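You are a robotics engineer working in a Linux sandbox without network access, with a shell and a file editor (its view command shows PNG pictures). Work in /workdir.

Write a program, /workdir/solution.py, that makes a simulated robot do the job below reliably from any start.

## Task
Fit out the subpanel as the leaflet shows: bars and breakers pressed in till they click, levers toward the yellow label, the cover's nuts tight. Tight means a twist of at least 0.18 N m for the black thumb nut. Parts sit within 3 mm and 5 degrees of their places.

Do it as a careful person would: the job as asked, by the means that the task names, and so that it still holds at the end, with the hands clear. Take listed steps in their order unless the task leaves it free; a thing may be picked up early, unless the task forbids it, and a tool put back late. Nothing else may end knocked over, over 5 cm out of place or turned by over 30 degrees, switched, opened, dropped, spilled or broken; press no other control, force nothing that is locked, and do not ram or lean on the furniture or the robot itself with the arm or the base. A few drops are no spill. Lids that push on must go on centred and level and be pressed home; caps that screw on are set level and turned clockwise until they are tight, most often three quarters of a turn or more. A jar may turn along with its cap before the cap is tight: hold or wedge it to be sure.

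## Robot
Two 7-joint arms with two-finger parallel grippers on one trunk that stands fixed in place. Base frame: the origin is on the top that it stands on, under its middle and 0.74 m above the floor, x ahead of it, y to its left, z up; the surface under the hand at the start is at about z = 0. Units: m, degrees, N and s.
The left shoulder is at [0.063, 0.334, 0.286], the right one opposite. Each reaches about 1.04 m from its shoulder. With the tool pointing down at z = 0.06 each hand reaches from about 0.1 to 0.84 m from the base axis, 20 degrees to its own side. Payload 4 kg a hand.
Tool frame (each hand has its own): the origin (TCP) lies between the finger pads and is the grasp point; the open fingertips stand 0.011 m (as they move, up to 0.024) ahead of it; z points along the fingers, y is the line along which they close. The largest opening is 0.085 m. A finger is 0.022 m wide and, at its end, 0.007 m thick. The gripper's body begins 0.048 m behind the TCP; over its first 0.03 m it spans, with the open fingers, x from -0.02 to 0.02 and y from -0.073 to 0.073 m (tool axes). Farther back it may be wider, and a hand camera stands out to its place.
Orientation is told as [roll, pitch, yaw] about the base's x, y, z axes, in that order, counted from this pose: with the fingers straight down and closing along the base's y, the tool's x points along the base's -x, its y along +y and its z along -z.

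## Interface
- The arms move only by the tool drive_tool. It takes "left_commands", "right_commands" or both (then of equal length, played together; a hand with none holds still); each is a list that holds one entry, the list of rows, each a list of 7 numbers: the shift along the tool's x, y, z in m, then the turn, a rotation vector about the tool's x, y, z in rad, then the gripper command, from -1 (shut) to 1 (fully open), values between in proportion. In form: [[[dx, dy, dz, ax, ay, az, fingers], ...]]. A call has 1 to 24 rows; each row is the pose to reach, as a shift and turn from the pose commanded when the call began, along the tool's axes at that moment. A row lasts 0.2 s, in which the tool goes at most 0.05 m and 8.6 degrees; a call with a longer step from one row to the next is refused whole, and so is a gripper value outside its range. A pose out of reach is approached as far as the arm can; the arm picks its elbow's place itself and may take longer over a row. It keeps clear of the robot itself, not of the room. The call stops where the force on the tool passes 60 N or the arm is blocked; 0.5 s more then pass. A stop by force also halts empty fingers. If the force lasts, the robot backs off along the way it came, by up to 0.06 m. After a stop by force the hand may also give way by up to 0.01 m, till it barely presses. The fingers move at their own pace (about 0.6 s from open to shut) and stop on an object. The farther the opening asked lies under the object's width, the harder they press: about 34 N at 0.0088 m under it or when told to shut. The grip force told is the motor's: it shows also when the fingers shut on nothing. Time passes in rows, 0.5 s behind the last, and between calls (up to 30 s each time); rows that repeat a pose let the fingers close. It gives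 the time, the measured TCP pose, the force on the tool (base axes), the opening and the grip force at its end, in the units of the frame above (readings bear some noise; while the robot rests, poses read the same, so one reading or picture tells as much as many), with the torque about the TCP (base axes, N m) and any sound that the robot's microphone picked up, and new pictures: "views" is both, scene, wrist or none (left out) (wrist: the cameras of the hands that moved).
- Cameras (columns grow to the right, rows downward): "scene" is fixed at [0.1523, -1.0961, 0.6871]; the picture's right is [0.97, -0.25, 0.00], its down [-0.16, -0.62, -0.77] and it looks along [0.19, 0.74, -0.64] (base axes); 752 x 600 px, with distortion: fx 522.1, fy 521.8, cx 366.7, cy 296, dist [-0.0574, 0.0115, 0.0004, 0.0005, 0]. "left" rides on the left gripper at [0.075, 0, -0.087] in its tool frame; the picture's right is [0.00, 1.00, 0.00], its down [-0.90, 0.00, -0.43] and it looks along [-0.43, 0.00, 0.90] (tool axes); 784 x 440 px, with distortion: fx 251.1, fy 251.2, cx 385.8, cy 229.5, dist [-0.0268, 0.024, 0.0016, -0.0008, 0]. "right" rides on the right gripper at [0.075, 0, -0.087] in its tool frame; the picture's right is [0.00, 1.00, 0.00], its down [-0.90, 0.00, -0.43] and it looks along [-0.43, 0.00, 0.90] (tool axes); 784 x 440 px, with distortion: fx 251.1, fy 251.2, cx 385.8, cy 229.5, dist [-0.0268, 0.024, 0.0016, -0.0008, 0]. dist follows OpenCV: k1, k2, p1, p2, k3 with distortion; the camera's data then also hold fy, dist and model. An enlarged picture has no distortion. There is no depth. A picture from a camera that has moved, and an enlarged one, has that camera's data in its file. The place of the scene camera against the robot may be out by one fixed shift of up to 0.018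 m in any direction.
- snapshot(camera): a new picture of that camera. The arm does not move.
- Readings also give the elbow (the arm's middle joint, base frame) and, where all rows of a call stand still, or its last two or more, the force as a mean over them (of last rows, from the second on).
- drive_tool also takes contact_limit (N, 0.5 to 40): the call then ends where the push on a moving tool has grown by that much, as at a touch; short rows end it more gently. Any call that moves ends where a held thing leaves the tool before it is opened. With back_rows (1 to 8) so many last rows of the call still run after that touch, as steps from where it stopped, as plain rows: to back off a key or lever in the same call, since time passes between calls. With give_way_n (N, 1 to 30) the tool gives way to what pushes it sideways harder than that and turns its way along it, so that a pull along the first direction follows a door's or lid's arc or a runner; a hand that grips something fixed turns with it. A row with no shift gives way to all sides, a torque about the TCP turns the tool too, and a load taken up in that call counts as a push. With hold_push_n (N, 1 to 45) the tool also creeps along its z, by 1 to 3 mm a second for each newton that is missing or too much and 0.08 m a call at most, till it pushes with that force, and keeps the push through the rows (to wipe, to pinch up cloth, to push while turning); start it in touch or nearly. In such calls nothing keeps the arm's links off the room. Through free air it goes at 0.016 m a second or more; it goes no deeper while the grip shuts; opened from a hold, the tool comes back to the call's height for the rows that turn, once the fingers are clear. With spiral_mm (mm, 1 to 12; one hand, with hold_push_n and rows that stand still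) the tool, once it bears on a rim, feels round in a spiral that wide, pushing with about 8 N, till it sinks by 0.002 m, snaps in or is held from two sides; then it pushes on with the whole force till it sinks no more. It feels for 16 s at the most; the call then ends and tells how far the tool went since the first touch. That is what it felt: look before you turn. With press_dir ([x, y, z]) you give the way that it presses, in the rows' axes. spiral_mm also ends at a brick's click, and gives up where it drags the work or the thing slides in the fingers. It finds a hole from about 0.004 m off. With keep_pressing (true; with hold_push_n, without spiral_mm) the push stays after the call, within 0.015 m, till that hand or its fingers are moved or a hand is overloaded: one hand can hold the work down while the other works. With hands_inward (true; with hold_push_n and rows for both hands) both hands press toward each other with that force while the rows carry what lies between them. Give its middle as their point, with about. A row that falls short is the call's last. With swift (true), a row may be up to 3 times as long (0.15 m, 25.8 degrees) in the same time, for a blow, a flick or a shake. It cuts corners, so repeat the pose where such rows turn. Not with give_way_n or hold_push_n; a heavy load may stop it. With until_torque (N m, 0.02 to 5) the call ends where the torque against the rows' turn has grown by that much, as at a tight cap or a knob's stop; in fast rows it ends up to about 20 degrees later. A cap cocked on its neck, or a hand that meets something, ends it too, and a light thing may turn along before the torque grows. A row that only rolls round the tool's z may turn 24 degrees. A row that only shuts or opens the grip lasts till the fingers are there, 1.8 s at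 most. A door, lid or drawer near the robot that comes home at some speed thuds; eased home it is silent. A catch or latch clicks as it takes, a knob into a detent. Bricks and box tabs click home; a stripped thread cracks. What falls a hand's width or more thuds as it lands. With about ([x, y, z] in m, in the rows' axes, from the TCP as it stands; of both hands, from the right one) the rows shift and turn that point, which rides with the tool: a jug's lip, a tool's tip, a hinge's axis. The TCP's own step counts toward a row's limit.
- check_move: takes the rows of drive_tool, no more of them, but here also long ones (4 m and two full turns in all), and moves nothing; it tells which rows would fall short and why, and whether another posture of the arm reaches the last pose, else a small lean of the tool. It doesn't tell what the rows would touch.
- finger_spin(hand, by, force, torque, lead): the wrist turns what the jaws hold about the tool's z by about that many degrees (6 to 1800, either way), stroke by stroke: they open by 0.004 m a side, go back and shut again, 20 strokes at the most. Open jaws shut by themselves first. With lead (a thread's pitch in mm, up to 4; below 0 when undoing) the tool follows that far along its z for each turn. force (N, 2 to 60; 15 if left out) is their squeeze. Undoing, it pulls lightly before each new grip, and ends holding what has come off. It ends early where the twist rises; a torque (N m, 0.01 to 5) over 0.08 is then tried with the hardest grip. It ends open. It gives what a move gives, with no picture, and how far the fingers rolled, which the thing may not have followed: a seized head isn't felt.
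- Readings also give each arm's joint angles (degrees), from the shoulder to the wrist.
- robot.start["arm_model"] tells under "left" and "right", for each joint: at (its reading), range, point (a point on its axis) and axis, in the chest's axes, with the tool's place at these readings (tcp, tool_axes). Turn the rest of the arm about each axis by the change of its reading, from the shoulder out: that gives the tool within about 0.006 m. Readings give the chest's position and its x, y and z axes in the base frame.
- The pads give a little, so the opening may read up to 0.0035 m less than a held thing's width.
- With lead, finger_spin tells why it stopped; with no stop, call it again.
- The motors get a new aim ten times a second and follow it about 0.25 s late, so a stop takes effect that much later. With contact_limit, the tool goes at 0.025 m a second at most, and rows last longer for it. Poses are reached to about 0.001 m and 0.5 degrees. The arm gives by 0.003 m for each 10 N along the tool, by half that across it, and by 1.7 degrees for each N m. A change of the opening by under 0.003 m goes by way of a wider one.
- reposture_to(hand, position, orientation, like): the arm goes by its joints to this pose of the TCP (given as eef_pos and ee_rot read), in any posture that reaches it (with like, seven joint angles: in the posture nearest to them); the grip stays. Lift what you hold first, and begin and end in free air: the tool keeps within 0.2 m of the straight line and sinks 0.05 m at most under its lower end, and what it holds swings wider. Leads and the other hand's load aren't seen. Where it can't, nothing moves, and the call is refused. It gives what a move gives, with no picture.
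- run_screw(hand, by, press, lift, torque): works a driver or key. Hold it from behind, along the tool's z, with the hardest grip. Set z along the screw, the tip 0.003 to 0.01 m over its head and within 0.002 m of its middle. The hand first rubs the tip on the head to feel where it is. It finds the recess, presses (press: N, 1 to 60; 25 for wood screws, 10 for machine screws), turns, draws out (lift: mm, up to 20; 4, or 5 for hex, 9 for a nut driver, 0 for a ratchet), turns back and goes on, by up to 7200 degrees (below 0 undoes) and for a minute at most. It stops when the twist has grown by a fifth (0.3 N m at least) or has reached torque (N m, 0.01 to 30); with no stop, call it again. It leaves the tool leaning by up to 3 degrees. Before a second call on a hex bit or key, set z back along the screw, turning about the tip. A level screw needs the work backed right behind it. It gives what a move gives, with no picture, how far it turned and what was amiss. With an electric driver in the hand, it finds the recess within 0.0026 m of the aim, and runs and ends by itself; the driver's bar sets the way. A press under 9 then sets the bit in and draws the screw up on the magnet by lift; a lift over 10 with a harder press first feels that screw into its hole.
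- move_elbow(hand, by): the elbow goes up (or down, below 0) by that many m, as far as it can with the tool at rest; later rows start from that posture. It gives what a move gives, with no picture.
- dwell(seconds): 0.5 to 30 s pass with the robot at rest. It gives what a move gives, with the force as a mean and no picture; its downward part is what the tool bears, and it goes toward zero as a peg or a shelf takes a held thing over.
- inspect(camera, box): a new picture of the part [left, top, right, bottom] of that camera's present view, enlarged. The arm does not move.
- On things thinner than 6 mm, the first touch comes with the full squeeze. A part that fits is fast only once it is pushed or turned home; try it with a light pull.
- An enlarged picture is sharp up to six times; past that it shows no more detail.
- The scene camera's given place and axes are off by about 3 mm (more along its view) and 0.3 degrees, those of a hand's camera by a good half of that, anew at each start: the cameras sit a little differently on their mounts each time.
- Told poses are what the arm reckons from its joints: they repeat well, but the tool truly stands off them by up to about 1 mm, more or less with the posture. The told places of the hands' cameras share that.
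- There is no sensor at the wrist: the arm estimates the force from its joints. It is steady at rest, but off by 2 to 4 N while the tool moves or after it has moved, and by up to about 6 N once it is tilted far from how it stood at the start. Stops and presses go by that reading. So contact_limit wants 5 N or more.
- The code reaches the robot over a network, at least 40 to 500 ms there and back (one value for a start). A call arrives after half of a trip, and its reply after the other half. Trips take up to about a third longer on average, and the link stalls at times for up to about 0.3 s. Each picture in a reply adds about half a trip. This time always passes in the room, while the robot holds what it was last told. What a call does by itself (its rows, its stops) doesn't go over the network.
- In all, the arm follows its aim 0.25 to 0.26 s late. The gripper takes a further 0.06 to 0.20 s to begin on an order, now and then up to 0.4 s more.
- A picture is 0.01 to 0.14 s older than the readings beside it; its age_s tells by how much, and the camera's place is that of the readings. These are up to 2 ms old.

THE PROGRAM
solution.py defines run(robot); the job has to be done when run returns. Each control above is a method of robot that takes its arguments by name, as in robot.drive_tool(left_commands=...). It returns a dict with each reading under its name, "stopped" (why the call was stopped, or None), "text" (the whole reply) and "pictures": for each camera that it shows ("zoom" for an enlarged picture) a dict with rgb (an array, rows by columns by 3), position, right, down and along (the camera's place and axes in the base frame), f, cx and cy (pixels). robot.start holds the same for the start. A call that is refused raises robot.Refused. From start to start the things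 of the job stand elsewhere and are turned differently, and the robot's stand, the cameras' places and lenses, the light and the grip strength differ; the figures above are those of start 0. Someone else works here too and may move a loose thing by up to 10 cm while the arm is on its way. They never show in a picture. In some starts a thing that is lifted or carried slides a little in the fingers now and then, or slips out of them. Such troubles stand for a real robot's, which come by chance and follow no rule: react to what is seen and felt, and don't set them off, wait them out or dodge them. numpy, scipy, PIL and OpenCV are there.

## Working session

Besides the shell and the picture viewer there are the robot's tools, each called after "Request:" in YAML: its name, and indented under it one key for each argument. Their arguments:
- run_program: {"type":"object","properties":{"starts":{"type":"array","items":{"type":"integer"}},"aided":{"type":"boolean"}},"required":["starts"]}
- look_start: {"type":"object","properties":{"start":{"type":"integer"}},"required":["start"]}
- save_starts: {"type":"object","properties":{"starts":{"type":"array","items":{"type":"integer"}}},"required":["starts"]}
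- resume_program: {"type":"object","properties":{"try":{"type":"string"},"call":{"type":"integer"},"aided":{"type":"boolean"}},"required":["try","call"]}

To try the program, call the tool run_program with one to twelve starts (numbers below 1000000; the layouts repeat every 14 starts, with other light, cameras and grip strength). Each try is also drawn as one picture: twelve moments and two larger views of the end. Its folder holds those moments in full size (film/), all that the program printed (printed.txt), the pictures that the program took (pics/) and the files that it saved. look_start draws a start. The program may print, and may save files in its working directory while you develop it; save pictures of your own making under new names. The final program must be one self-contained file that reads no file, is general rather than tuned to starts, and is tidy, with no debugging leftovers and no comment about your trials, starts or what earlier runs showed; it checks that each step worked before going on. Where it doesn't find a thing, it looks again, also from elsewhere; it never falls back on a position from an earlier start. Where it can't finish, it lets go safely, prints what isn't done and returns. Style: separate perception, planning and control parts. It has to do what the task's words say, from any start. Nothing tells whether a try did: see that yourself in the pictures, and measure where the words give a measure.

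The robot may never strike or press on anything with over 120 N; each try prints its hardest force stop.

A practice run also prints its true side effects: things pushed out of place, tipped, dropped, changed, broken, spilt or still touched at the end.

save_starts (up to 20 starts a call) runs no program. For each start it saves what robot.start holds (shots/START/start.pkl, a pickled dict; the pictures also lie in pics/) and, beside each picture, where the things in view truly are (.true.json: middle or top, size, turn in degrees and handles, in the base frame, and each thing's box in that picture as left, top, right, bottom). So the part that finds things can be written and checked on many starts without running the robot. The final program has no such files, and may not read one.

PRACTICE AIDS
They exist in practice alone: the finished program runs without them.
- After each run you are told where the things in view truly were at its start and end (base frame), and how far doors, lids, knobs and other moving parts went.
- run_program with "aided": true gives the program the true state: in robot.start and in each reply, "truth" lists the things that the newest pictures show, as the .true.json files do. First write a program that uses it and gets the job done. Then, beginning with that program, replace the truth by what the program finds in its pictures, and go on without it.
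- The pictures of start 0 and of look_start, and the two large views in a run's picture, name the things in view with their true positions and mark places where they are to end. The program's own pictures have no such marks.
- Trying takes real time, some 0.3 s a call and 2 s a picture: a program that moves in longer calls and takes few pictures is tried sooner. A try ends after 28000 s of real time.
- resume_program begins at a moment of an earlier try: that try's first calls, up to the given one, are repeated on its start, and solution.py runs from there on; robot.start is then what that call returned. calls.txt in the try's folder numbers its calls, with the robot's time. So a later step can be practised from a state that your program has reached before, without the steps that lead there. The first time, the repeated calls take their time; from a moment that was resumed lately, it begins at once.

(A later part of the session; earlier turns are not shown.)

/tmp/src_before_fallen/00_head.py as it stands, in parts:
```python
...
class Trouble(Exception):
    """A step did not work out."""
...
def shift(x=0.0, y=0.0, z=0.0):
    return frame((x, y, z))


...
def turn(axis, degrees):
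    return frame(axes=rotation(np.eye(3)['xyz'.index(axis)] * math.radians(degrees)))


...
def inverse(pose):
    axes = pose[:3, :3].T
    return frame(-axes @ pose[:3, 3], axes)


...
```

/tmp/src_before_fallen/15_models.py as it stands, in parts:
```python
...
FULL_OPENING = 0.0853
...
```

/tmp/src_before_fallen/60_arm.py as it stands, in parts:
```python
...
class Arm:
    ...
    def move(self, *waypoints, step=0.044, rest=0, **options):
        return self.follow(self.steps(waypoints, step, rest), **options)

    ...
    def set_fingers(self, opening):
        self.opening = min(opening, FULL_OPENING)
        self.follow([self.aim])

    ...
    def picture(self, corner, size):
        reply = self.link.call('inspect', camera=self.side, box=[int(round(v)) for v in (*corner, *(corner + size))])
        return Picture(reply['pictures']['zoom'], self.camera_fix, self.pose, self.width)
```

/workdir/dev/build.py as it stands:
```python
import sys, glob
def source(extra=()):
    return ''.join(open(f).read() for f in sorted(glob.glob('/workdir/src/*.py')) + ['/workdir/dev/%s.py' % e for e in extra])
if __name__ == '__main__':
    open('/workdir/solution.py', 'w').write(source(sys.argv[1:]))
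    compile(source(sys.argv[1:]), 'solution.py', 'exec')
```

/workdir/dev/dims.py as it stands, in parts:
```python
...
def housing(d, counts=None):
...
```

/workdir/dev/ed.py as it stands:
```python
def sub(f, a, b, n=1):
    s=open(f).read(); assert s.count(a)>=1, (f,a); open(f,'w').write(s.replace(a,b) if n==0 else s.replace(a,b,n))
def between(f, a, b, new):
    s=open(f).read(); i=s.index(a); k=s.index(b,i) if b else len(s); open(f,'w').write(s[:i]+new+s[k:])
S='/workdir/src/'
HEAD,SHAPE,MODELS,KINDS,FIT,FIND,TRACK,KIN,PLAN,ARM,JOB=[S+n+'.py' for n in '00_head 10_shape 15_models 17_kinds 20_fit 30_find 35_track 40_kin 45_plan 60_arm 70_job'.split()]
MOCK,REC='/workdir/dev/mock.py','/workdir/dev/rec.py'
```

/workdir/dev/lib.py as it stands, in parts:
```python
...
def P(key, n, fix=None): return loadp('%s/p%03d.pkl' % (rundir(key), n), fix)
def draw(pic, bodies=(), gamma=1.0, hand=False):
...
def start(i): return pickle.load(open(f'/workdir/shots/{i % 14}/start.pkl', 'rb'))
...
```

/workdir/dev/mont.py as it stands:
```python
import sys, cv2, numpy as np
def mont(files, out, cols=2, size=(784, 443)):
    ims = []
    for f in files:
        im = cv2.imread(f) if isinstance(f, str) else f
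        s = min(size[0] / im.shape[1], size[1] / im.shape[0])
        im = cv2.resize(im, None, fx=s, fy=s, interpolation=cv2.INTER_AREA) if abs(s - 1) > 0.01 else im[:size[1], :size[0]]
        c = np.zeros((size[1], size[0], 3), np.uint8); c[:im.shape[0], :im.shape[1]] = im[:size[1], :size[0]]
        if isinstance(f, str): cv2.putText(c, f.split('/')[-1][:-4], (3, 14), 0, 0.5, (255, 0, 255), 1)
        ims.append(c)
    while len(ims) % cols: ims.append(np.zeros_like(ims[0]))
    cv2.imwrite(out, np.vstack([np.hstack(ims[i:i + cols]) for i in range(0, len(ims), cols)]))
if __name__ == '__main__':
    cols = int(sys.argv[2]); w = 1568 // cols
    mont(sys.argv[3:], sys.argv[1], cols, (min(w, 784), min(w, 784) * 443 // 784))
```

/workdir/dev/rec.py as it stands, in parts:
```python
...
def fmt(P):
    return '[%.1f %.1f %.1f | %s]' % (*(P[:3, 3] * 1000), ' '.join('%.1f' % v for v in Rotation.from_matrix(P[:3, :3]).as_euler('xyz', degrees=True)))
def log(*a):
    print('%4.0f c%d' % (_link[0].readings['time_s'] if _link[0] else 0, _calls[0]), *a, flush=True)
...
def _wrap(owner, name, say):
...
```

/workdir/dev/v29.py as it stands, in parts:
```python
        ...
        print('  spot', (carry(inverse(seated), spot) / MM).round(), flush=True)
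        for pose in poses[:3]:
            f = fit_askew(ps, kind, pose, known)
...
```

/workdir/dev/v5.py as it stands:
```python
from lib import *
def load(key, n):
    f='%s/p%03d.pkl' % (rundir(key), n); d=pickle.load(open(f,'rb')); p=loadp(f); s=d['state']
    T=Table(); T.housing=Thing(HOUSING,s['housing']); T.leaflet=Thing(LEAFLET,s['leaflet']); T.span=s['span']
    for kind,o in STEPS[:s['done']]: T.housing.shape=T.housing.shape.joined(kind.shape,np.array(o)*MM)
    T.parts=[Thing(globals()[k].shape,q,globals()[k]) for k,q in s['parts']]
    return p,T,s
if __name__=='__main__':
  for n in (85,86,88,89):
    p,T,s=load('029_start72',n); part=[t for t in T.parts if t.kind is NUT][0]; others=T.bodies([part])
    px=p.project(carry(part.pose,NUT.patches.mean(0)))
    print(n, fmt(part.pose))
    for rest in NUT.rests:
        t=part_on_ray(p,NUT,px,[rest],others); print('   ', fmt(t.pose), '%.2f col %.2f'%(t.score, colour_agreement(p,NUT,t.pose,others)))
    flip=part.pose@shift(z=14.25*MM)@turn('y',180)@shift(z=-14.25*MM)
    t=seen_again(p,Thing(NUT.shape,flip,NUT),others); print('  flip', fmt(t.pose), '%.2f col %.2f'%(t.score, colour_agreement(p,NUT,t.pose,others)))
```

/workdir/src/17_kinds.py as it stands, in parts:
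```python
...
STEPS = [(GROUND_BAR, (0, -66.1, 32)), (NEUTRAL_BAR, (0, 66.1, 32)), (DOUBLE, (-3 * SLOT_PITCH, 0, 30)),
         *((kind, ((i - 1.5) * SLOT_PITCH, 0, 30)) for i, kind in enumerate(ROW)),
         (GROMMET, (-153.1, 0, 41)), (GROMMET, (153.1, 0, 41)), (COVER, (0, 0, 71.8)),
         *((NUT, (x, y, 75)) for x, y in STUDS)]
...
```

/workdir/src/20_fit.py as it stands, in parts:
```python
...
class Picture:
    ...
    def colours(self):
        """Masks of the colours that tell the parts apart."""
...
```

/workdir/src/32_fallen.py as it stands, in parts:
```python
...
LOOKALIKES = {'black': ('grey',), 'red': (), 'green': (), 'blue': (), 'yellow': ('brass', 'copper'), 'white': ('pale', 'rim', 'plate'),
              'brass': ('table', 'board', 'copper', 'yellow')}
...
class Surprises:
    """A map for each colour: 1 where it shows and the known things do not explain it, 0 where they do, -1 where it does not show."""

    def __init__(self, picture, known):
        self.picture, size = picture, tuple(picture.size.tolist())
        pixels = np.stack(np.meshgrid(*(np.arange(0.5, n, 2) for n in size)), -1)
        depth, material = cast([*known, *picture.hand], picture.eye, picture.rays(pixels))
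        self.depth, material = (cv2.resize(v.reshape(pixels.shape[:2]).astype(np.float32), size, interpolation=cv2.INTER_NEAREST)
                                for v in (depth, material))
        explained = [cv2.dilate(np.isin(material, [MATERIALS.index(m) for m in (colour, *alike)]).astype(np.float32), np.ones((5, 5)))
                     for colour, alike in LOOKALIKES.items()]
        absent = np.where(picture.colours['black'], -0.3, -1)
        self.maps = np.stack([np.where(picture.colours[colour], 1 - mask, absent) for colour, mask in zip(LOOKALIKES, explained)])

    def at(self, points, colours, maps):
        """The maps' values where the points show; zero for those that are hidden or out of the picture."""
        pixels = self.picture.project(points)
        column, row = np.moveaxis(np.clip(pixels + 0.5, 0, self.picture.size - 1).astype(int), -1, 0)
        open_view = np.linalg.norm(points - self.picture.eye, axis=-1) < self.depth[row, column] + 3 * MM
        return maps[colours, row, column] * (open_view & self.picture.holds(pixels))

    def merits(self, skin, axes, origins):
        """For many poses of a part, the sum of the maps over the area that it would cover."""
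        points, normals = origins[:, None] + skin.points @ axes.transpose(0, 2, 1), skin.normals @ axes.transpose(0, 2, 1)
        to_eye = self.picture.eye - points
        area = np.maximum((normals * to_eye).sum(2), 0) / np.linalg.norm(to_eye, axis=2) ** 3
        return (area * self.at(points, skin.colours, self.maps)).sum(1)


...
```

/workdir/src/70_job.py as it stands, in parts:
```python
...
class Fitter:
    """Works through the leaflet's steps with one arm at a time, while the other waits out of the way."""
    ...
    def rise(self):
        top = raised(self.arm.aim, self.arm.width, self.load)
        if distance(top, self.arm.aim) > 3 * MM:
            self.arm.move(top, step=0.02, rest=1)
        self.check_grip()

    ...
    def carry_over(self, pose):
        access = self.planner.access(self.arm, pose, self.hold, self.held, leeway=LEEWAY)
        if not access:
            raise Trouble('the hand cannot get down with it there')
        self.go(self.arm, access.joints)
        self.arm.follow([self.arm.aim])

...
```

```bash
cd /workdir/dev; python3 - <<'E'
from ed import *
FALLEN='/workdir/src/32_fallen.py'
sub(FALLEN, """        absent = np.where(picture.colours['black'], -0.3, -1)
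        self.maps = np.stack([np.where(picture.colours[colour], 1 - mask, absent) for colour, mask in zip(LOOKALIKES, explained)])
""", """        self.maps = np.stack([np.where(picture.colours[colour], 1 - mask, -0.3) for colour, mask in zip(LOOKALIKES, explained)])
""")
sub(FALLEN, "0 where they do, -1 where it does not show", "0 where they do, below 0 where it is absent")
E
sed -i 's/for pose in poses\[:3\]/for pose in poses[:2]/' v29.py
export OMP_NUM_THREADS=1; (python3 v29.py 0 > /tmp/o0 &  python3 v29.py 1 > /tmp/o1; wait); cat /tmp/o0 /tmp/o1 | sed 's/\[[^]]*|[^]]*\] \([-0-9]*\) ->/\1 ->/'
```

```text
032_start16 yellow breaker true merit 837
  spot [ -3. -20.  60.]
       993 -> [-0.2 0.0 -1.0 | 0.07 -0.59 -0.04] 0.94
       966 -> [-0.2 0.0 -1.0 | 0.07 -0.55 -0.03] 0.94
  spot [ 4. 20. 30.]
       966 -> [-0.5 0.0 -1.0 | 0.08 -0.12 -0.00] 0.94
       960 -> [-0.5 0.0 -1.0 | 0.07 -0.18 -0.01] 0.94
  spot [  5. -26.  20.]
       689 -> [-1.1 0.1 -1.1 | 0.13 0.45 0.10] 0.94
       654 -> [-18.8 -0.8 2.5 | 0.30 23.66 3.16] 0.69
  spot [-5.  1. 95.]
       881 -> [0.4 -0.2 -0.9 | -0.15 -1.25 -0.26] 0.89
       372 -> [9.1 -23.0 16.9 | -28.19 -12.71 2.98] 0.46
032_start3 red breaker true merit 1205
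  spot [  0. -15.  21.]
       1218 -> [-0.1 0.1 0.8 | 0.15 -0.20 -0.16] 0.92
       1208 -> [0.0 -0.2 0.8 | -0.26 -0.30 -0.11] 0.92
  spot [ 5. -5. 61.]
       1277 -> [-19.6 -1.5 3.4 | 0.18 23.89 5.18] 0.66
       1229 -> [-0.2 -0.2 0.8 | -0.25 -0.06 -0.08] 0.92
  spot [-0. 20.  1.]
       1270 -> [-18.0 -0.6 4.1 | 0.43 23.40 3.19] 0.64
       1134 -> [0.2 -0.4 0.9 | -0.45 -0.45 -0.09] 0.92
  spot [-0. 30. 41.]
       1380 -> [-0.2 -0.1 0.8 | -0.16 -0.06 -0.09] 0.92
       1276 -> [-0.0 -0.2 0.8 | -0.16 -0.25 -0.12] 0.92
032_start41 green bar true merit 561
  spot [-50.   3.   3.]
       362 -> [-53.7 3.9 0.9 | -178.05 -70.46 -1.45] 0.39
       350 -> [-9.5 8.2 -3.3 | -23.86 -3.17 0.28] 0.32
  spot [50.  2.  4.]
       652 -> [0.1 3.8 0.6 | 8.72 -0.22 0.16] 0.83
       551 -> [-10.5 0.9 1.0 | -1.58 3.69 179.94] 0.58
  spot [ 6. 10. 24.]
       635 -> [-11.2 3.6 0.5 | 8.27 -2.20 0.19] 0.57
       534 -> [-5.4 4.0 -7.5 | -10.30 -24.52 -179.83] 0.46
  spot [-45.   8.  43.]
       488 -> [-24.8 -2.3 2.6 | 7.27 -1.65 179.45] 0.43
       484 -> [-20.0 2.6 1.6 | 4.79 -9.86 1.72] 0.49
032_start16 blue breaker true merit 1129
  spot [  8. -12.   5.]
       1127 -> [-0.1 -0.4 -1.0 | -0.46 0.31 0.35] 0.91
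       696 -> [1.3 24.3 -30.6 | 28.87 -2.06 0.18] 0.50
  spot [ 4. -6. 50.]
       1125 -> [-3.2 2.5 6.4 | 2.74 3.26 0.09] 0.67
       1114 -> [0.3 -0.4 -0.9 | -0.40 -0.16 0.31] 0.90
  spot [ -2. -10.  90.]
       1145 -> [0.2 -0.3 -1.0 | -0.40 -0.11 0.32] 0.90
       1100 -> [-0.6 0.5 13.2 | 0.66 0.94 0.17] 0.54
  spot [-0. 25. 25.]
       1139 -> [-0.1 -0.4 -1.0 | -0.41 0.34 0.36] 0.90
       1110 -> [0.2 -0.4 -1.0 | -0.49 -0.06 0.34] 0.90
```

```bash
cd /workdir; cat > dev/x17.py <<'E'

_step0 = Fitter.do_step
def _step(self):
    if len(STEPS) - len(self.steps) >= 5: raise Trouble('enough for now')
    _step0(self)
Fitter.do_step = _step
Fitter.ATTEMPTS, Fitter.SEARCHES = 8, 1
_dropped = set()
_install0 = Fitter.install
def _install(self, seat):
    n = len(STEPS) - len(self.steps)
    key = int(abs(self.link.robot.start['left_eef_pos'][0]) * 1e4)
    rng = np.random.default_rng(key + n)
    if n not in _dropped and n in ((0, 2, 4), (1, 3, 4))[key % 2]:
        _dropped.add(n); arm = self.arm
        self.carry_over(self.table.housing.pose @ seat)
        a = rng.uniform(0, 2 * np.pi); r = rng.uniform(0.008, 0.03)
        arm.move(shift(r * np.cos(a), r * np.sin(a), 0) @ arm.aim @ turn('z', rng.uniform(-15, 15)), step=0.02, rest=1)
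        log('DROPPING step', n, round(r * 1000))
        arm.set_fingers(min(self.hold.width + 0.012, FULL_OPENING)); arm.set_fingers(0); self.rise()
    elif n == 1 and n not in _dropped:
        _dropped.add(n); arm = self.arm
        pose = arm.aim @ self.hold.pose
        arm.move(shift(z=-0.03) @ pose @ turn('x', 22) @ inverse(self.hold.pose), step=0.02, rest=1)
        log('DROPPING on the table', n)
        arm.set_fingers(0.04); arm.set_fingers(0); self.rise()
    _install0(self, seat)
Fitter.install = _install
_wrap(None, 'find_fallen', lambda r, pics, *a: 'fallen p%d %s' % (pics[-1].number, r and '%s %.2f' % (fmt(r.pose), r.score)))
E
python3 dev/build.py rec x17
```

```text
(no output)
```

Request:
run_program:
  starts: [3,16,21]

```text
start 3: the program ran to its end; ended at 945 s after 400 calls; force stops 0; side effects: none; picture: runs/033_start3/film.png
truly, at the start (base frame, m): subpanel housing middle [0.346, 0.22, 0.044], turned -91.0 degrees; cable grommet middle [0.043, 0.603, 0.015], turned -112.0 degrees; cable grommet middle [0.126, 0.213, 0.015], turned 173.0 degrees; subpanel cover middle [0.287, -0.211, 0.015], turned 2.0 degrees; green double breaker middle [0.33, 0.478, 0.037], turned -90.0 degrees; red breaker middle [0.239, 0.47, 0.037], turned 37.0 degrees; yellow breaker middle [0.425, 0.514, 0.037], turned -90.0 degrees; blue breaker middle [0.096, 0.521, 0.033], turned 68.0 degrees; red breaker middle [0.4, 0.749, 0.033], turned 8.0 degrees; blue breaker middle [0.333, 0.555, 0.037], turned 176.0 degrees; yellow breaker middle [0.328, 0.735, 0.033], turned 75.0 degrees; white neutral bar middle [0.189, -0.015, 0.012], turned 160.0 degrees; green ground bar middle [0.206, 0.703, 0.012], turned 143.0 degrees;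 black thumb nut middle [0.189, 0.609, 0.015], turned 88.0 degrees; black thumb nut middle [0.153, 0.413, 0.011], turned 159.0 degrees; subpanel leaflet middle [0.59, 0.168, 0.133], turned -89.0 degrees
truly, at the end (base frame, m): subpanel housing middle [0.346, 0.22, 0.044], turned -91.0 degrees; cable grommet middle [0.043, 0.603, 0.015], turned -112.0 degrees; cable grommet middle [0.126, 0.213, 0.015], turned 173.0 degrees; subpanel cover middle [0.287, -0.211, 0.015], turned 2.0 degrees; green double breaker middle [0.347, 0.296, 0.063], turned -90.0 degrees; red breaker middle [0.239, 0.47, 0.037], turned 37.0 degrees; yellow breaker middle [0.346, 0.233, 0.063], turned -91.0 degrees; blue breaker middle [0.096, 0.521, 0.033], turned 68.0 degrees; red breaker middle [0.346, 0.258, 0.063], turned -91.0 degrees; blue breaker middle [0.333, 0.555, 0.037], turned 176.0 degrees; yellow breaker middle [0.328, 0.735, 0.033], turned 75.0 degrees; white neutral bar middle [0.412, 0.219, 0.044], turned 89.0 degrees; green ground bar middle [0.28, 0.221, 0.044], turned -91.0 degrees; black thumb nut middle [0.189, 0.609, 0.015], turned 88.0 degrees; black thumb nut middle [0.153, 0.413, 0.011], turned 159.0 degrees; cream breaker tray middle [0.325, 0.54, 0.007], turned -90.0 degrees
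cost 17') 
 748 c313    resting p58 [425.0 514.9 2.1 | -0.0 0.1 -89.8] d [0.3 -0.9 0.7 | -0.0 0.0 -0.1] 0.93 
 755 c316    closer p59 [425.0 514.9 2.7 | 0.0 0.2 -89.8] d [0.0 0.0 0.7 | 0.0 0.1 -0.0] 0.96 
 765 c322    picked w 50.0 (49.8) off [0.5 0.0 -0.4 | 0.0 0.0 0.0] 
 770 c325 DROPPING step 4 21
yellow breaker: it slipped out of the fingers
 776 c330 find p60  
 783 c333 find p61  
 790 c336 find p62  
 790 c336 fallen p62 [333.7 182.0 48.5 | -15.1 -69.9 1.6] 0.94 (22.4s)
 790 c336 == yellow breaker ('right', '[333.7 182.0 48.5 | -15.1 -69.9 1.6]', 'relay [338.0 -16.5 0.0 | 0.0 0.0 -90.0]', 'hold 8 cost 68') (5.3s)
 844 c348 calib p65 [345.4 220.9 -0.5 | -0.0 0.0 -90.6] 0.92 fix [-0.3  0.8 -2.1] [-0.22  0.01  0.15] (2.2s)
 844 c348 == yellow breaker ('right', '[333.7 182.0 48.5 | -15.1 -69.9 1.6]', 'relay [158.0 82.5 0.0 | 0.0 0.0 -30.0]', 'hold 8 cost 44') (4.3s)
 854 c351    resting p66 [334.2 181.6 47.7 | -12.3 -68.1 -1.2] d [-0.5 -0.2 -0.9 | 0.2 2.0 -0.5] 0.91 (2.6s)
 862 c354    closer p67 [334.1 181.5 48.6 | -12.5 -68.6 -1.1] d [0.7 -0.2 0.4 | -0.1 -0.5 -0.1] 0.91 
 872 c360    picked w 74.8 (75.0) off [0.1 0.0 0.5 | 0.0 0.0 0.0] (3.1s)
 879 c364    held p68 [-1.2 0.1 -0.2 | 0.1 0.2 -0.0] 0.97 
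 889 c368      drive_tool 6 stopped: stopped in row 9 (right hand): the force on the tool changed by as muc | heard: None | F [1.5, -1.7, 3.1] z 27.9 w 74.8 
 893 c370 == yellow breaker ('right', '[158.0 82.5 0.0 | 0.0 0.0 -30.0]', 'seat', 'hold 0 cost 9') 
 897 c373    resting p69 [159.4 82.4 -1.5 | 0.0 -0.0 -29.9] d [1.3 0.6 -1.5 | 0.0 -0.0 0.1] 0.92 
 904 c376    closer p70 [159.5 82.3 -1.4 | 0.0 -0.2 -29.9] d [0.2 -0.0 0.1 | 0.0 -0.1 -0.0] 0.95 
 915 c382    picked w 50.0 (49.8) off [-0.6 0.0 0.3 | 0.0 0.0 0.0] 
 919 c385    held p71 [1.0 -0.2 0.6 | -0.0 -0.6 0.0] 0.92 
 919 c385    housing p71 [0.3 0.1 -0.2 | -0.0 -0.0 -0.0] 0.92 
 928 c390    held p72 [0.6 -0.2 0.4 | 0.1 -0.2 -0.1] 0.91 
 928 c390    housing p72 [0.2 0.1 0.1 | -0.0 0.0 0.0] 0.86 
 934 c394      drive_tool 8 stopped: stopped in row 12 (right hand): the force on the tool changed by as mu | heard: snap | F [-1.0, -0.9, 1.3] z 92.8 w 50.0 
 934 c394    press True at [0.4 -0.4 0.6 | -0.2 0.0 0.1] 
 937 c397    housing p73 [-0.2 0.0 0.1 | -0.0 0.0 -0.0] 0.87 
 937 c397    seat look p73 0.95 
 937 c397    in seat p73 [-0.0 -0.0 -0.1 | -0.0 0.1 0.0] 
Stopped, as enough for now. Not done: blue breaker, red breaker, blue breaker, yellow breaker, grommet, grommet, cover, thumb nut, thumb nut.

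start 16: the program ran to its end; ended at 555 s after 183 calls; force stops 0; side effects: none; picture: runs/033_start16/film.png
truly, at the start (base frame, m): subpanel housing middle [0.347, 0.179, 0.044], turned -170.0 degrees; cable grommet middle [0.16, 0.658, 0.015], turned -124.0 degrees; cable grommet middle [0.341, 0.514, 0.019], turned 43.0 degrees; subpanel cover middle [0.387, -0.262, 0.015], turned 6.0 degrees; green double breaker middle [0.152, 0.417, 0.033], turned 169.0 degrees; red breaker middle [0.342, 0.424, 0.037], turned -177.0 degrees; yellow breaker middle [0.475, 0.464, 0.037], turned -90.0 degrees; blue breaker middle [0.176, 0.541, 0.033], turned 47.0 degrees; red breaker middle [0.246, 0.683, 0.033], turned -5.0 degrees; blue breaker middle [0.475, 0.412, 0.037], turned -90.0 degrees; yellow breaker middle [0.456, 0.56, 0.037], turned -121.0 degrees; white neutral bar middle [0.443, -0.014, 0.012], turned 159.0 degrees; green ground bar middle [0.297, 0.49, 0.016], turned -90.0 degrees; black thumb nut middle [0.39, 0.413, 0.015], turned 160.0 degrees; black thumb nut middle [0.395, 0.334, 0.013], turned -16.0 degrees; cream breaker tray middle [0.376, 0.49, 0.007], turned -90.0 degrees
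truly, at the end (base frame, m): subpanel housing middle [0.347, 0.179, 0.044], turned -170.0 degrees; cable grommet middle [0.16, 0.658, 0.015], turned -124.0 degrees; cable grommet middle [0.341, 0.514, 0.019], turned 43.0 degrees; subpanel cover middle [0.387, -0.262, 0.015], turned 6.0 degrees; green double breaker middle [0.152, 0.417, 0.033], turned 169.0 degrees; red breaker middle [0.342, 0.424, 0.037], turned -177.0 degrees; yellow breaker middle [0.475, 0.464, 0.037], turned -90.0 degrees; blue breaker middle [0.176, 0.541, 0.033], turned 47.0 degrees; red breaker middle [0.246, 0.683, 0.033], turned -5.0 degrees; blue breaker middle [0.475, 0.412, 0.037], turned -90.0 degrees; yellow breaker middle [0.456, 0.56, 0.037], turned -121.0 degrees; white neutral bar middle [0.393, 0.005, 0.012], turned -30.0 degrees; green ground bar middle [0.335, 0.244, 0.044], turned -170.0 degrees; black thumb nut middle [0.39, 0.413, 0.015], turned 160.0 degrees; black thumb nut middle [0.395, 0.334, 0.013], turned -16.0 degrees; cream breaker tray middle [0.376, 0.49, 0.007], turned -90.0 degrees
'relay [392.0 4.5 0.0 | 0.0 0.0 180.0]', 'hold 14 cost 51') (2.4s)
 422 c135    resting p29 [405.3 5.6 54.5 | -90.1 89.9 88.3] d [0.5 -1.1 -1.1 | 1.6 0.0 -0.1] 0.92 (4.7s)
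 434 c138    closer p30 [406.8 5.6 65.6 | -90.3 89.8 90.6] d [-11.1 -0.0 -1.5 | -2.5 -0.0 -0.1] 0.55 
white bar: it has been moved
 436 c139 == white bar ('right', '[406.8 5.6 65.6 | -90.3 89.8 90.6]', 'relay [392.0 4.5 0.0 | 0.0 0.0 180.0]', 'hold 14 cost 47') (2.0s)
 441 c142    resting p31 [405.0 5.6 54.5 | -91.6 89.9 87.0] d [11.2 -0.1 1.7 | 2.4 0.0 0.1] 0.93 (5.0s)
 441 c143    resting p32 [405.6 5.7 54.0 | -90.6 89.9 88.2] d [0.5 -0.1 -0.6 | -0.2 -0.0 -0.1] 0.96 (4.6s)
 457 c146    closer p33 [406.8 6.0 17.6 | -90.6 89.9 90.4] d [36.3 -0.2 -1.2 | -2.3 -0.0 -0.0] 0.49 
white bar: it has been moved
 460 c147 == white bar ('right', '[406.8 6.0 17.6 | -90.6 89.9 90.4]', 'relay [392.0 4.5 0.0 | 0.0 0.0 150.0]', 'hold 14 cost 48') (2.2s)
 465 c150    resting p34 [398.3 7.6 68.4 | -96.4 90.0 87.5] d [-50.7 -1.9 8.5 | -2.9 0.0 0.1] 0.51 (3.4s)
 465 c151    resting p35 [404.3 5.8 55.2 | -90.4 90.0 88.4] d [13.1 2.2 -5.8 | 5.1 -0.0 0.0] 0.87 (4.1s)
white bar: it has been moved
 465 c151 == white bar ('right', '[404.3 5.8 55.2 | -90.4 90.0 88.4]', 'relay [392.0 4.5 0.0 | 0.0 0.0 150.0]', 'hold 15 cost 43') (2.3s)
 477 c154    resting p36 [405.9 5.5 53.9 | 102.7 -89.9 -104.5] d [1.3 0.3 -1.6 | -0.6 -0.0 179.9] 0.81 (4.9s)
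 489 c157    closer p37 [406.7 5.8 17.6 | -100.0 89.8 80.1] d [36.3 -0.3 -0.8 | -1.9 -0.0 -0.0] 0.51 
white bar: it has been moved
 491 c158 == white bar ('right', '[406.7 5.8 17.6 | -100.0 89.8 80.1]', 'relay [392.0 4.5 0.0 | 0.0 0.0 150.0]', 'hold 14 cost 48') (2.3s)
 497 c161    resting p38 [400.0 7.7 54.2 | 98.7 -90.0 -95.1] d [-36.5 -2.0 6.8 | 3.5 0.0 -179.9] 0.52 (3.3s)
 497 c162    resting p39 [406.0 6.2 53.4 | -88.0 89.9 90.8] d [0.8 1.9 -5.9 | 4.8 -0.0 -0.1] 0.88 (3.6s)
 510 c165    closer p40 [406.0 6.3 53.5 | -93.9 89.8 85.4] d [-0.2 -0.1 0.0 | -0.5 0.0 -0.1] 0.60 
 521 c171    picked w 13.9 (14.0) off [-0.1 0.0 0.2 | 0.0 0.0 0.0] (7.9s)
 530 c175    held p41 [-0.7 -0.0 -0.0 | 0.2 -0.7 -0.3] 0.74 
 540 c179      drive_tool 6 stopped: stopped in row 9 (right hand): the force on the tool changed by as muc | heard: None | F [-0.9, 0.4, 0.0] z 30.1 w 13.9 
Stopped, as the white bar could not be fitted. Not done: white bar, green breaker, red breaker, yellow breaker, blue breaker, red breaker, blue breaker, yellow breaker, grommet, grommet, cover, thumb nut, thumb nut.

start 21: the program ran to its end; ended at 927 s after 398 calls; force stops 0; side effects: none; picture: runs/033_start21/film.png
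truly, at the start (base frame, m): subpanel housing middle [0.328, 0.125, 0.044], turned -169.0 degrees; cable grommet middle [0.175, 0.592, 0.015], turned 19.0 degrees; cable grommet middle [0.157, 0.337, 0.015], turned 112.0 degrees; subpanel cover middle [0.323, -0.266, 0.015], turned -7.0 degrees; green double breaker middle [0.142, 0.519, 0.033], turned 76.0 degrees; red breaker middle [0.277, 0.66, 0.033], turned 94.0 degrees; yellow breaker middle [0.288, 0.565, 0.037], turned 117.0 degrees; blue breaker middle [0.406, 0.536, 0.037], turned 5.0 degrees; red breaker middle [0.438, 0.707, 0.033], turned -147.0 degrees; blue breaker middle [0.475, 0.412, 0.037], turned -90.0 degrees; yellow breaker middle [0.466, 0.533, 0.037], turned 162.0 degrees; white neutral bar middle [0.445, -0.091, 0.012], turned -178.0 degrees; green ground bar middle [0.335, 0.461, 0.016], turned -7.0 degrees; black thumb nut middle [0.24, 0.448, 0.016], turned -134.0 degrees; black thumb nut middle [0.137, 0.441, 0.011], turned -26.0 degrees; subpanel leaflet middle [0.659, 0.124, 0.133], turned -82.0 degrees
truly, at the end (base frame, m): subpanel housing middle [0.328, 0.125, 0.044], turned -169.0 degrees; cable grommet middle [0.175, 0.592, 0.015], turned 19.0 degrees; cable grommet middle [0.157, 0.337, 0.015], turned 112.0 degrees; subpanel cover middle [0.323, -0.266, 0.015], turned -7.0 degrees; green double breaker middle [0.403, 0.14, 0.063], turned -169.0 degrees; red breaker middle [0.277, 0.66, 0.033], turned 94.0 degrees; yellow breaker middle [0.288, 0.565, 0.037], turned 117.0 degrees; blue breaker middle [0.406, 0.536, 0.037], turned 5.0 degrees; red breaker middle [0.353, 0.36, 0.022], turned -90.0 degrees; blue breaker middle [0.475, 0.412, 0.037], turned -90.0 degrees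; yellow breaker middle [0.34, 0.128, 0.063], turned -169.0 degrees; white neutral bar middle [0.34, 0.061, 0.044], turned 11.0 degrees; green ground bar middle [0.315, 0.19, 0.044], turned 11.0 degrees; black thumb nut middle [0.24, 0.448, 0.016], turned -134.0 degrees; black thumb nut middle [0.137, 0.441, 0.011], turned -26.0 degrees; cream breaker tray middle [0.375, 0.49, 0.007], turned -90.0 degrees

 750 c325    in seat p57 [0.1 0.2 -0.3 | 0.2 -0.0 0.6] 
 750 c325 == yellow breaker ('left', '[466.3 533.0 2.2 | 0.0 0.0 161.7]', 'seat', 'hold 0 cost 16') 
 757 c328    resting p58 [465.6 533.3 2.6 | 0.0 -0.0 161.8] d [0.7 -0.0 0.4 | -0.0 -0.0 0.0] 0.86 
 763 c331    closer p59 [465.5 533.4 3.1 | -0.0 -0.2 161.7] d [0.1 -0.1 0.5 | -0.0 -0.2 -0.1] 0.95 
 774 c337    picked w 49.9 (49.8) off [-0.3 0.0 -0.4 | 0.0 0.0 0.0] 
 782 c340 DROPPING step 4 27
yellow breaker: it slipped out of the fingers
 788 c345 find p60  
 795 c348 find p61  
 806 c351 find p62  
 806 c351 fallen p62 [309.6 110.4 42.1 | 14.1 -39.9 -177.1] 0.93 (24.7s)
 806 c351 == yellow breaker ('left', '[309.6 110.4 42.1 | 14.1 -39.9 -177.1]', 'relay [365.0 301.5 0.0 | 0.0 0.0 -90.0]', 'hold 0 cost 40') (6.4s)
 841 c354    resting p63 [308.7 109.0 42.3 | 14.0 -40.0 -176.9] d [0.9 1.2 -0.8 | 0.1 -0.1 0.2] 0.89 (2.7s)
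 849 c357    closer p64 [307.5 109.7 42.4 | 13.6 -40.9 -177.6] d [1.0 -0.9 -0.5 | -0.9 -0.9 -0.3] 0.60 
 860 c363      drive_tool  stopped: None | heard: pop | F [-4.0, 0.5, -1.7] z 189.6 w 50.8 
 860 c363    picked w 50.8 (49.8) off [-0.1 0.0 -0.4 | 0.0 0.0 0.0] (3.2s)
 866 c366    held p65 [-2.2 -0.2 2.8 | 0.1 3.5 0.0] 0.33 
 876 c370      drive_tool 6 stopped: stopped in row 8 (left hand): the force on the tool changed by as much | heard: None | F [-0.5, 1.6, -1.8] z 62.4 w 50.4 
 880 c372 == yellow breaker ('left', '[365.0 301.5 0.0 | 0.0 0.0 -90.0]', 'seat', 'hold 0 cost 18') 
 883 c375    resting p66 [365.8 301.7 -1.3 | 0.0 -0.1 -90.7] d [-0.2 0.8 -1.3 | 0.0 -0.1 -0.7] 0.92 
 889 c378    closer p67 [365.9 301.6 -1.2 | 0.0 -0.2 -90.7] d [0.1 0.1 0.1 | 0.0 -0.1 -0.0] 0.92 
 900 c384    picked w 49.9 (49.8) off [0.0 0.0 -0.2 | 0.0 0.0 0.0] 
 904 c387    held p68 [-0.3 -0.1 0.3 | 0.1 0.1 -0.2] 0.88 
 904 c387    housing p68 [0.0 0.2 -0.6 | -0.0 0.0 -0.0] 0.85 
 911 c390    held p69 [-0.3 -0.2 0.2 | 0.1 -0.0 -0.2] 0.93 
 911 c390    housing p69 [-0.2 -0.2 0.1 | -0.0 0.0 0.1] 0.73 
 917 c393      drive_tool 8 stopped: stopped in row 11 (left hand): the force on the tool changed by as muc | heard: snap | F [-0.3, 1.6, -1.8] z 92.4 w 49.9 
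 917 c393    press True at [0.1 0.1 0.6 | 0.0 -0.1 0.2] 
 920 c396    housing p70 [-0.1 0.3 0.3 | -0.0 -0.0 -0.0] 0.76 
 920 c396    seat look p70 0.88 
 920 c396    in seat p70 [0.0 0.2 -0.2 | 0.3 0.1 0.3] 
Stopped, as enough for now. Not done: blue breaker, red breaker, blue breaker, yellow breaker, grommet, grommet, cover, thumb nut, thumb nut.
```

```bash
cd /workdir/dev; for s in 3 21; do grep -v "stopped: stopped" ../runs/033_start$s/printed.txt | grep "DROP\|fallen\|==\|^[a-z]\|pop" | cut -c1-170; done; cat > v25.py <<'E'
from lib import *
ims = []
for key, ns in (('033_start21', (60, 61, 62)), ('033_start21', (63, 64, 65))):
    for n in ns: ims.append(draw(P(key, n)))
rows = [np.hstack([cv2.resize(i, (660, 370), interpolation=cv2.INTER_AREA) for i in ims[k:k+3]]) for k in range(0, 6, 3)]
cv2.imwrite('/tmp/a.png', np.vstack(rows))
E
python3 v25.py
```

```text
  39 c22 == green bar ('left', '[205.4 702.7 -0.2 | 0.0 0.0 142.7]', 'seat', 'hold 0 cost 42') 
  93 c34 == green bar ('left', '[205.4 702.7 -0.2 | 0.0 0.0 142.7]', 'seat', 'hold 0 cost 42') 
 128 c51 DROPPING step 0 16
green bar: it slipped out of the fingers
 152 c62 fallen p14 [287.8 219.4 43.7 | 81.3 5.0 125.6] 0.88 (20.4s)
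solution.py:2249: UserWarning: Gimbal lock detected. Setting third angle to zero since it is not possible to uniquely determine all angles.
 152 c62 == green bar ('left', '[287.8 219.4 43.7 | 81.3 5.0 125.6]', 'relay [185.0 67.7 55.0 | 90.0 90.0 0.0]', 'hold 14 cost 71') (5.2s)
 223 c84 == green bar ('left', '[185.0 67.7 55.0 | 90.0 90.0 0.0]', 'relay [347.0 -16.5 0.0 | 0.0 0.0 -150.0]', 'hold 14 cost 79') (1.8s)
 281 c107 == green bar ('left', '[347.0 -16.5 0.0 | 0.0 0.0 -150.0]', 'seat', 'hold 0 cost 32') 
 325 c134 == white bar ('left', '[190.9 -21.9 3.3 | 0.0 -0.0 161.0]', 'seat', 'hold 0 cost 17') 
 352 c148 DROPPING on the table 1
white bar: it slipped out of the fingers
 406 c160 == white bar ('left', '[202.2 29.6 9.8 | 90.0 0.0 127.6]', 'relay [338.0 -28.7 55.0 | -90.0 90.0 0.0]', 'hold 16 cost 81') (8.2s)
 479 c182 == white bar ('left', '[338.0 -28.7 55.0 | -90.0 90.0 0.0]', 'relay [392.0 -25.5 0.0 | 0.0 0.0 30.0]', 'hold 14 cost 58') (2.6s)
 537 c205 == white bar ('left', '[392.0 -25.5 0.0 | 0.0 0.0 30.0]', 'seat', 'hold 0 cost 10') 
 582 c232 == green breaker ('left', '[330.1 478.5 2.2 | 0.0 0.0 -89.8]', 'seat', 'hold 0 cost 23') 
 609 c247 DROPPING step 2 15
green breaker: it slipped out of the fingers
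 629 c258 fallen p47 [342.2 283.9 39.0 | -2.4 -1.0 -101.8] 0.93 (29.3s)
 629 c258 == green breaker ('left', '[342.2 283.9 39.0 | -2.4 -1.0 -101.8]', 'seat', 'hold 0 cost 14') 
 700 c285 == red breaker ('left', '[399.5 749.8 0.5 | -0.0 -0.0 7.5]', 'seat', 'hold 0 cost 19') 
 743 c310 == yellow breaker ('left', '[425.9 515.2 1.4 | -0.0 0.0 -89.7]', 'seat', 'hold 0 cost 17') 
 770 c325 DROPPING step 4 21
yellow breaker: it slipped out of the fingers
 790 c336 fallen p62 [333.7 182.0 48.5 | -15.1 -69.9 1.6] 0.94 (22.4s)
 790 c336 == yellow breaker ('right', '[333.7 182.0 48.5 | -15.1 -69.9 1.6]', 'relay [338.0 -16.5 0.0 | 0.0 0.0 -90.0]', 'hold 8 cost 68') (5.3s)
 844 c348 == yellow breaker ('right', '[333.7 182.0 48.5 | -15.1 -69.9 1.6]', 'relay [158.0 82.5 0.0 | 0.0 0.0 -30.0]', 'hold 8 cost 44') (4.3s)
 893 c370 == yellow breaker ('right', '[158.0 82.5 0.0 | 0.0 0.0 -30.0]', 'seat', 'hold 0 cost 9') 
  41 c23 == green bar ('left', '[333.8 459.4 2.4 | 0.0 -0.0 -7.5]', 'seat', 'hold 0 cost 49') 
  96 c35 == green bar ('left', '[333.8 459.4 2.4 | 0.0 -0.0 -7.5]', 'seat', 'hold 0 cost 34') 
 128 c51 DROPPING step 0 18
green bar: it slipped out of the fingers
 152 c62 fallen p14 [340.8 194.3 42.5 | -80.2 3.1 165.9] 0.77 (22.9s)
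solution.py:2249: UserWarning: Gimbal lock detected. Setting third angle to zero since it is not possible to uniquely determine all angles.
 152 c62 == green bar ('left', '[340.8 194.3 42.5 | -80.2 3.1 165.9]', 'relay [298.8 292.5 55.0 | -0.0 90.0 0.0]', 'hold 28 cost 107') (4.9s)
 226 c83 == green bar ('left', '[298.8 292.5 55.0 | -0.0 90.0 0.0]', 'relay [347.0 -94.5 0.0 | 0.0 0.0 -120.0]', 'hold 14 cost 67') (2.8s)
 285 c105 == green bar ('left', '[347.0 -94.5 0.0 | 0.0 0.0 -120.0]', 'seat', 'hold 0 cost 23') 
 331 c132 == white bar ('left', '[442.7 -94.3 1.3 | -0.0 0.0 2.6]', 'seat', 'hold 0 cost 9') 
 357 c145 DROPPING on the table 1
white bar: it slipped out of the fingers
 364 c151 == white bar ('left', '[444.0 -118.7 9.7 | 90.0 -0.0 -175.4]', 'relay [356.0 -97.7 55.0 | -90.0 90.0 0.0]', 'hold 16 cost 81') (3.5s)
 430 c173 == white bar ('left', '[356.0 -97.7 55.0 | -90.0 90.0 0.0]', 'relay [356.0 -85.5 0.0 | 0.0 0.0 60.0]', 'hold 14 cost 55') (2.6s)
 489 c196 == white bar ('left', '[356.0 -85.5 0.0 | 0.0 0.0 60.0]', 'seat', 'hold 0 cost 9') 
 535 c223 == green breaker ('left', '[140.3 518.0 -0.0 | -0.0 -0.0 75.8]', 'relay [338.0 -103.5 0.0 | 0.0 0.0 -120.0]', 'hold 6 cost 31') (2.4s)
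 587 c247 == green breaker ('left', '[338.0 -103.5 0.0 | 0.0 0.0 -120.0]', 'seat', 'hold 0 cost 6') 
 614 c262 DROPPING step 2 12
green breaker: it slipped out of the fingers
 633 c273 fallen p47 [390.1 149.9 39.2 | -2.4 -1.0 177.8] 0.95 (29.2s)
 633 c273 == green breaker ('left', '[390.1 149.9 39.2 | -2.4 -1.0 177.8]', 'seat', 'hold 0 cost 3') 
 703 c298 == red breaker ('left', '[437.4 706.9 0.8 | -0.0 0.0 -146.9]', 'seat', 'hold 0 cost 13') 
 750 c325 == yellow breaker ('left', '[466.3 533.0 2.2 | 0.0 0.0 161.7]', 'seat', 'hold 0 cost 16') 
 782 c340 DROPPING step 4 27
yellow breaker: it slipped out of the fingers
 806 c351 fallen p62 [309.6 110.4 42.1 | 14.1 -39.9 -177.1] 0.93 (24.7s)
 806 c351 == yellow breaker ('left', '[309.6 110.4 42.1 | 14.1 -39.9 -177.1]', 'relay [365.0 301.5 0.0 | 0.0 0.0 -90.0]', 'hold 0 cost 40') (6.4s)
 860 c363      drive_tool  stopped: None | heard: pop | F [-4.0, 0.5, -1.7] z 189.6 w 50.8 
 880 c372 == yellow breaker ('left', '[365.0 301.5 0.0 | 0.0 0.0 -90.0]', 'seat', 'hold 0 cost 18') 
```

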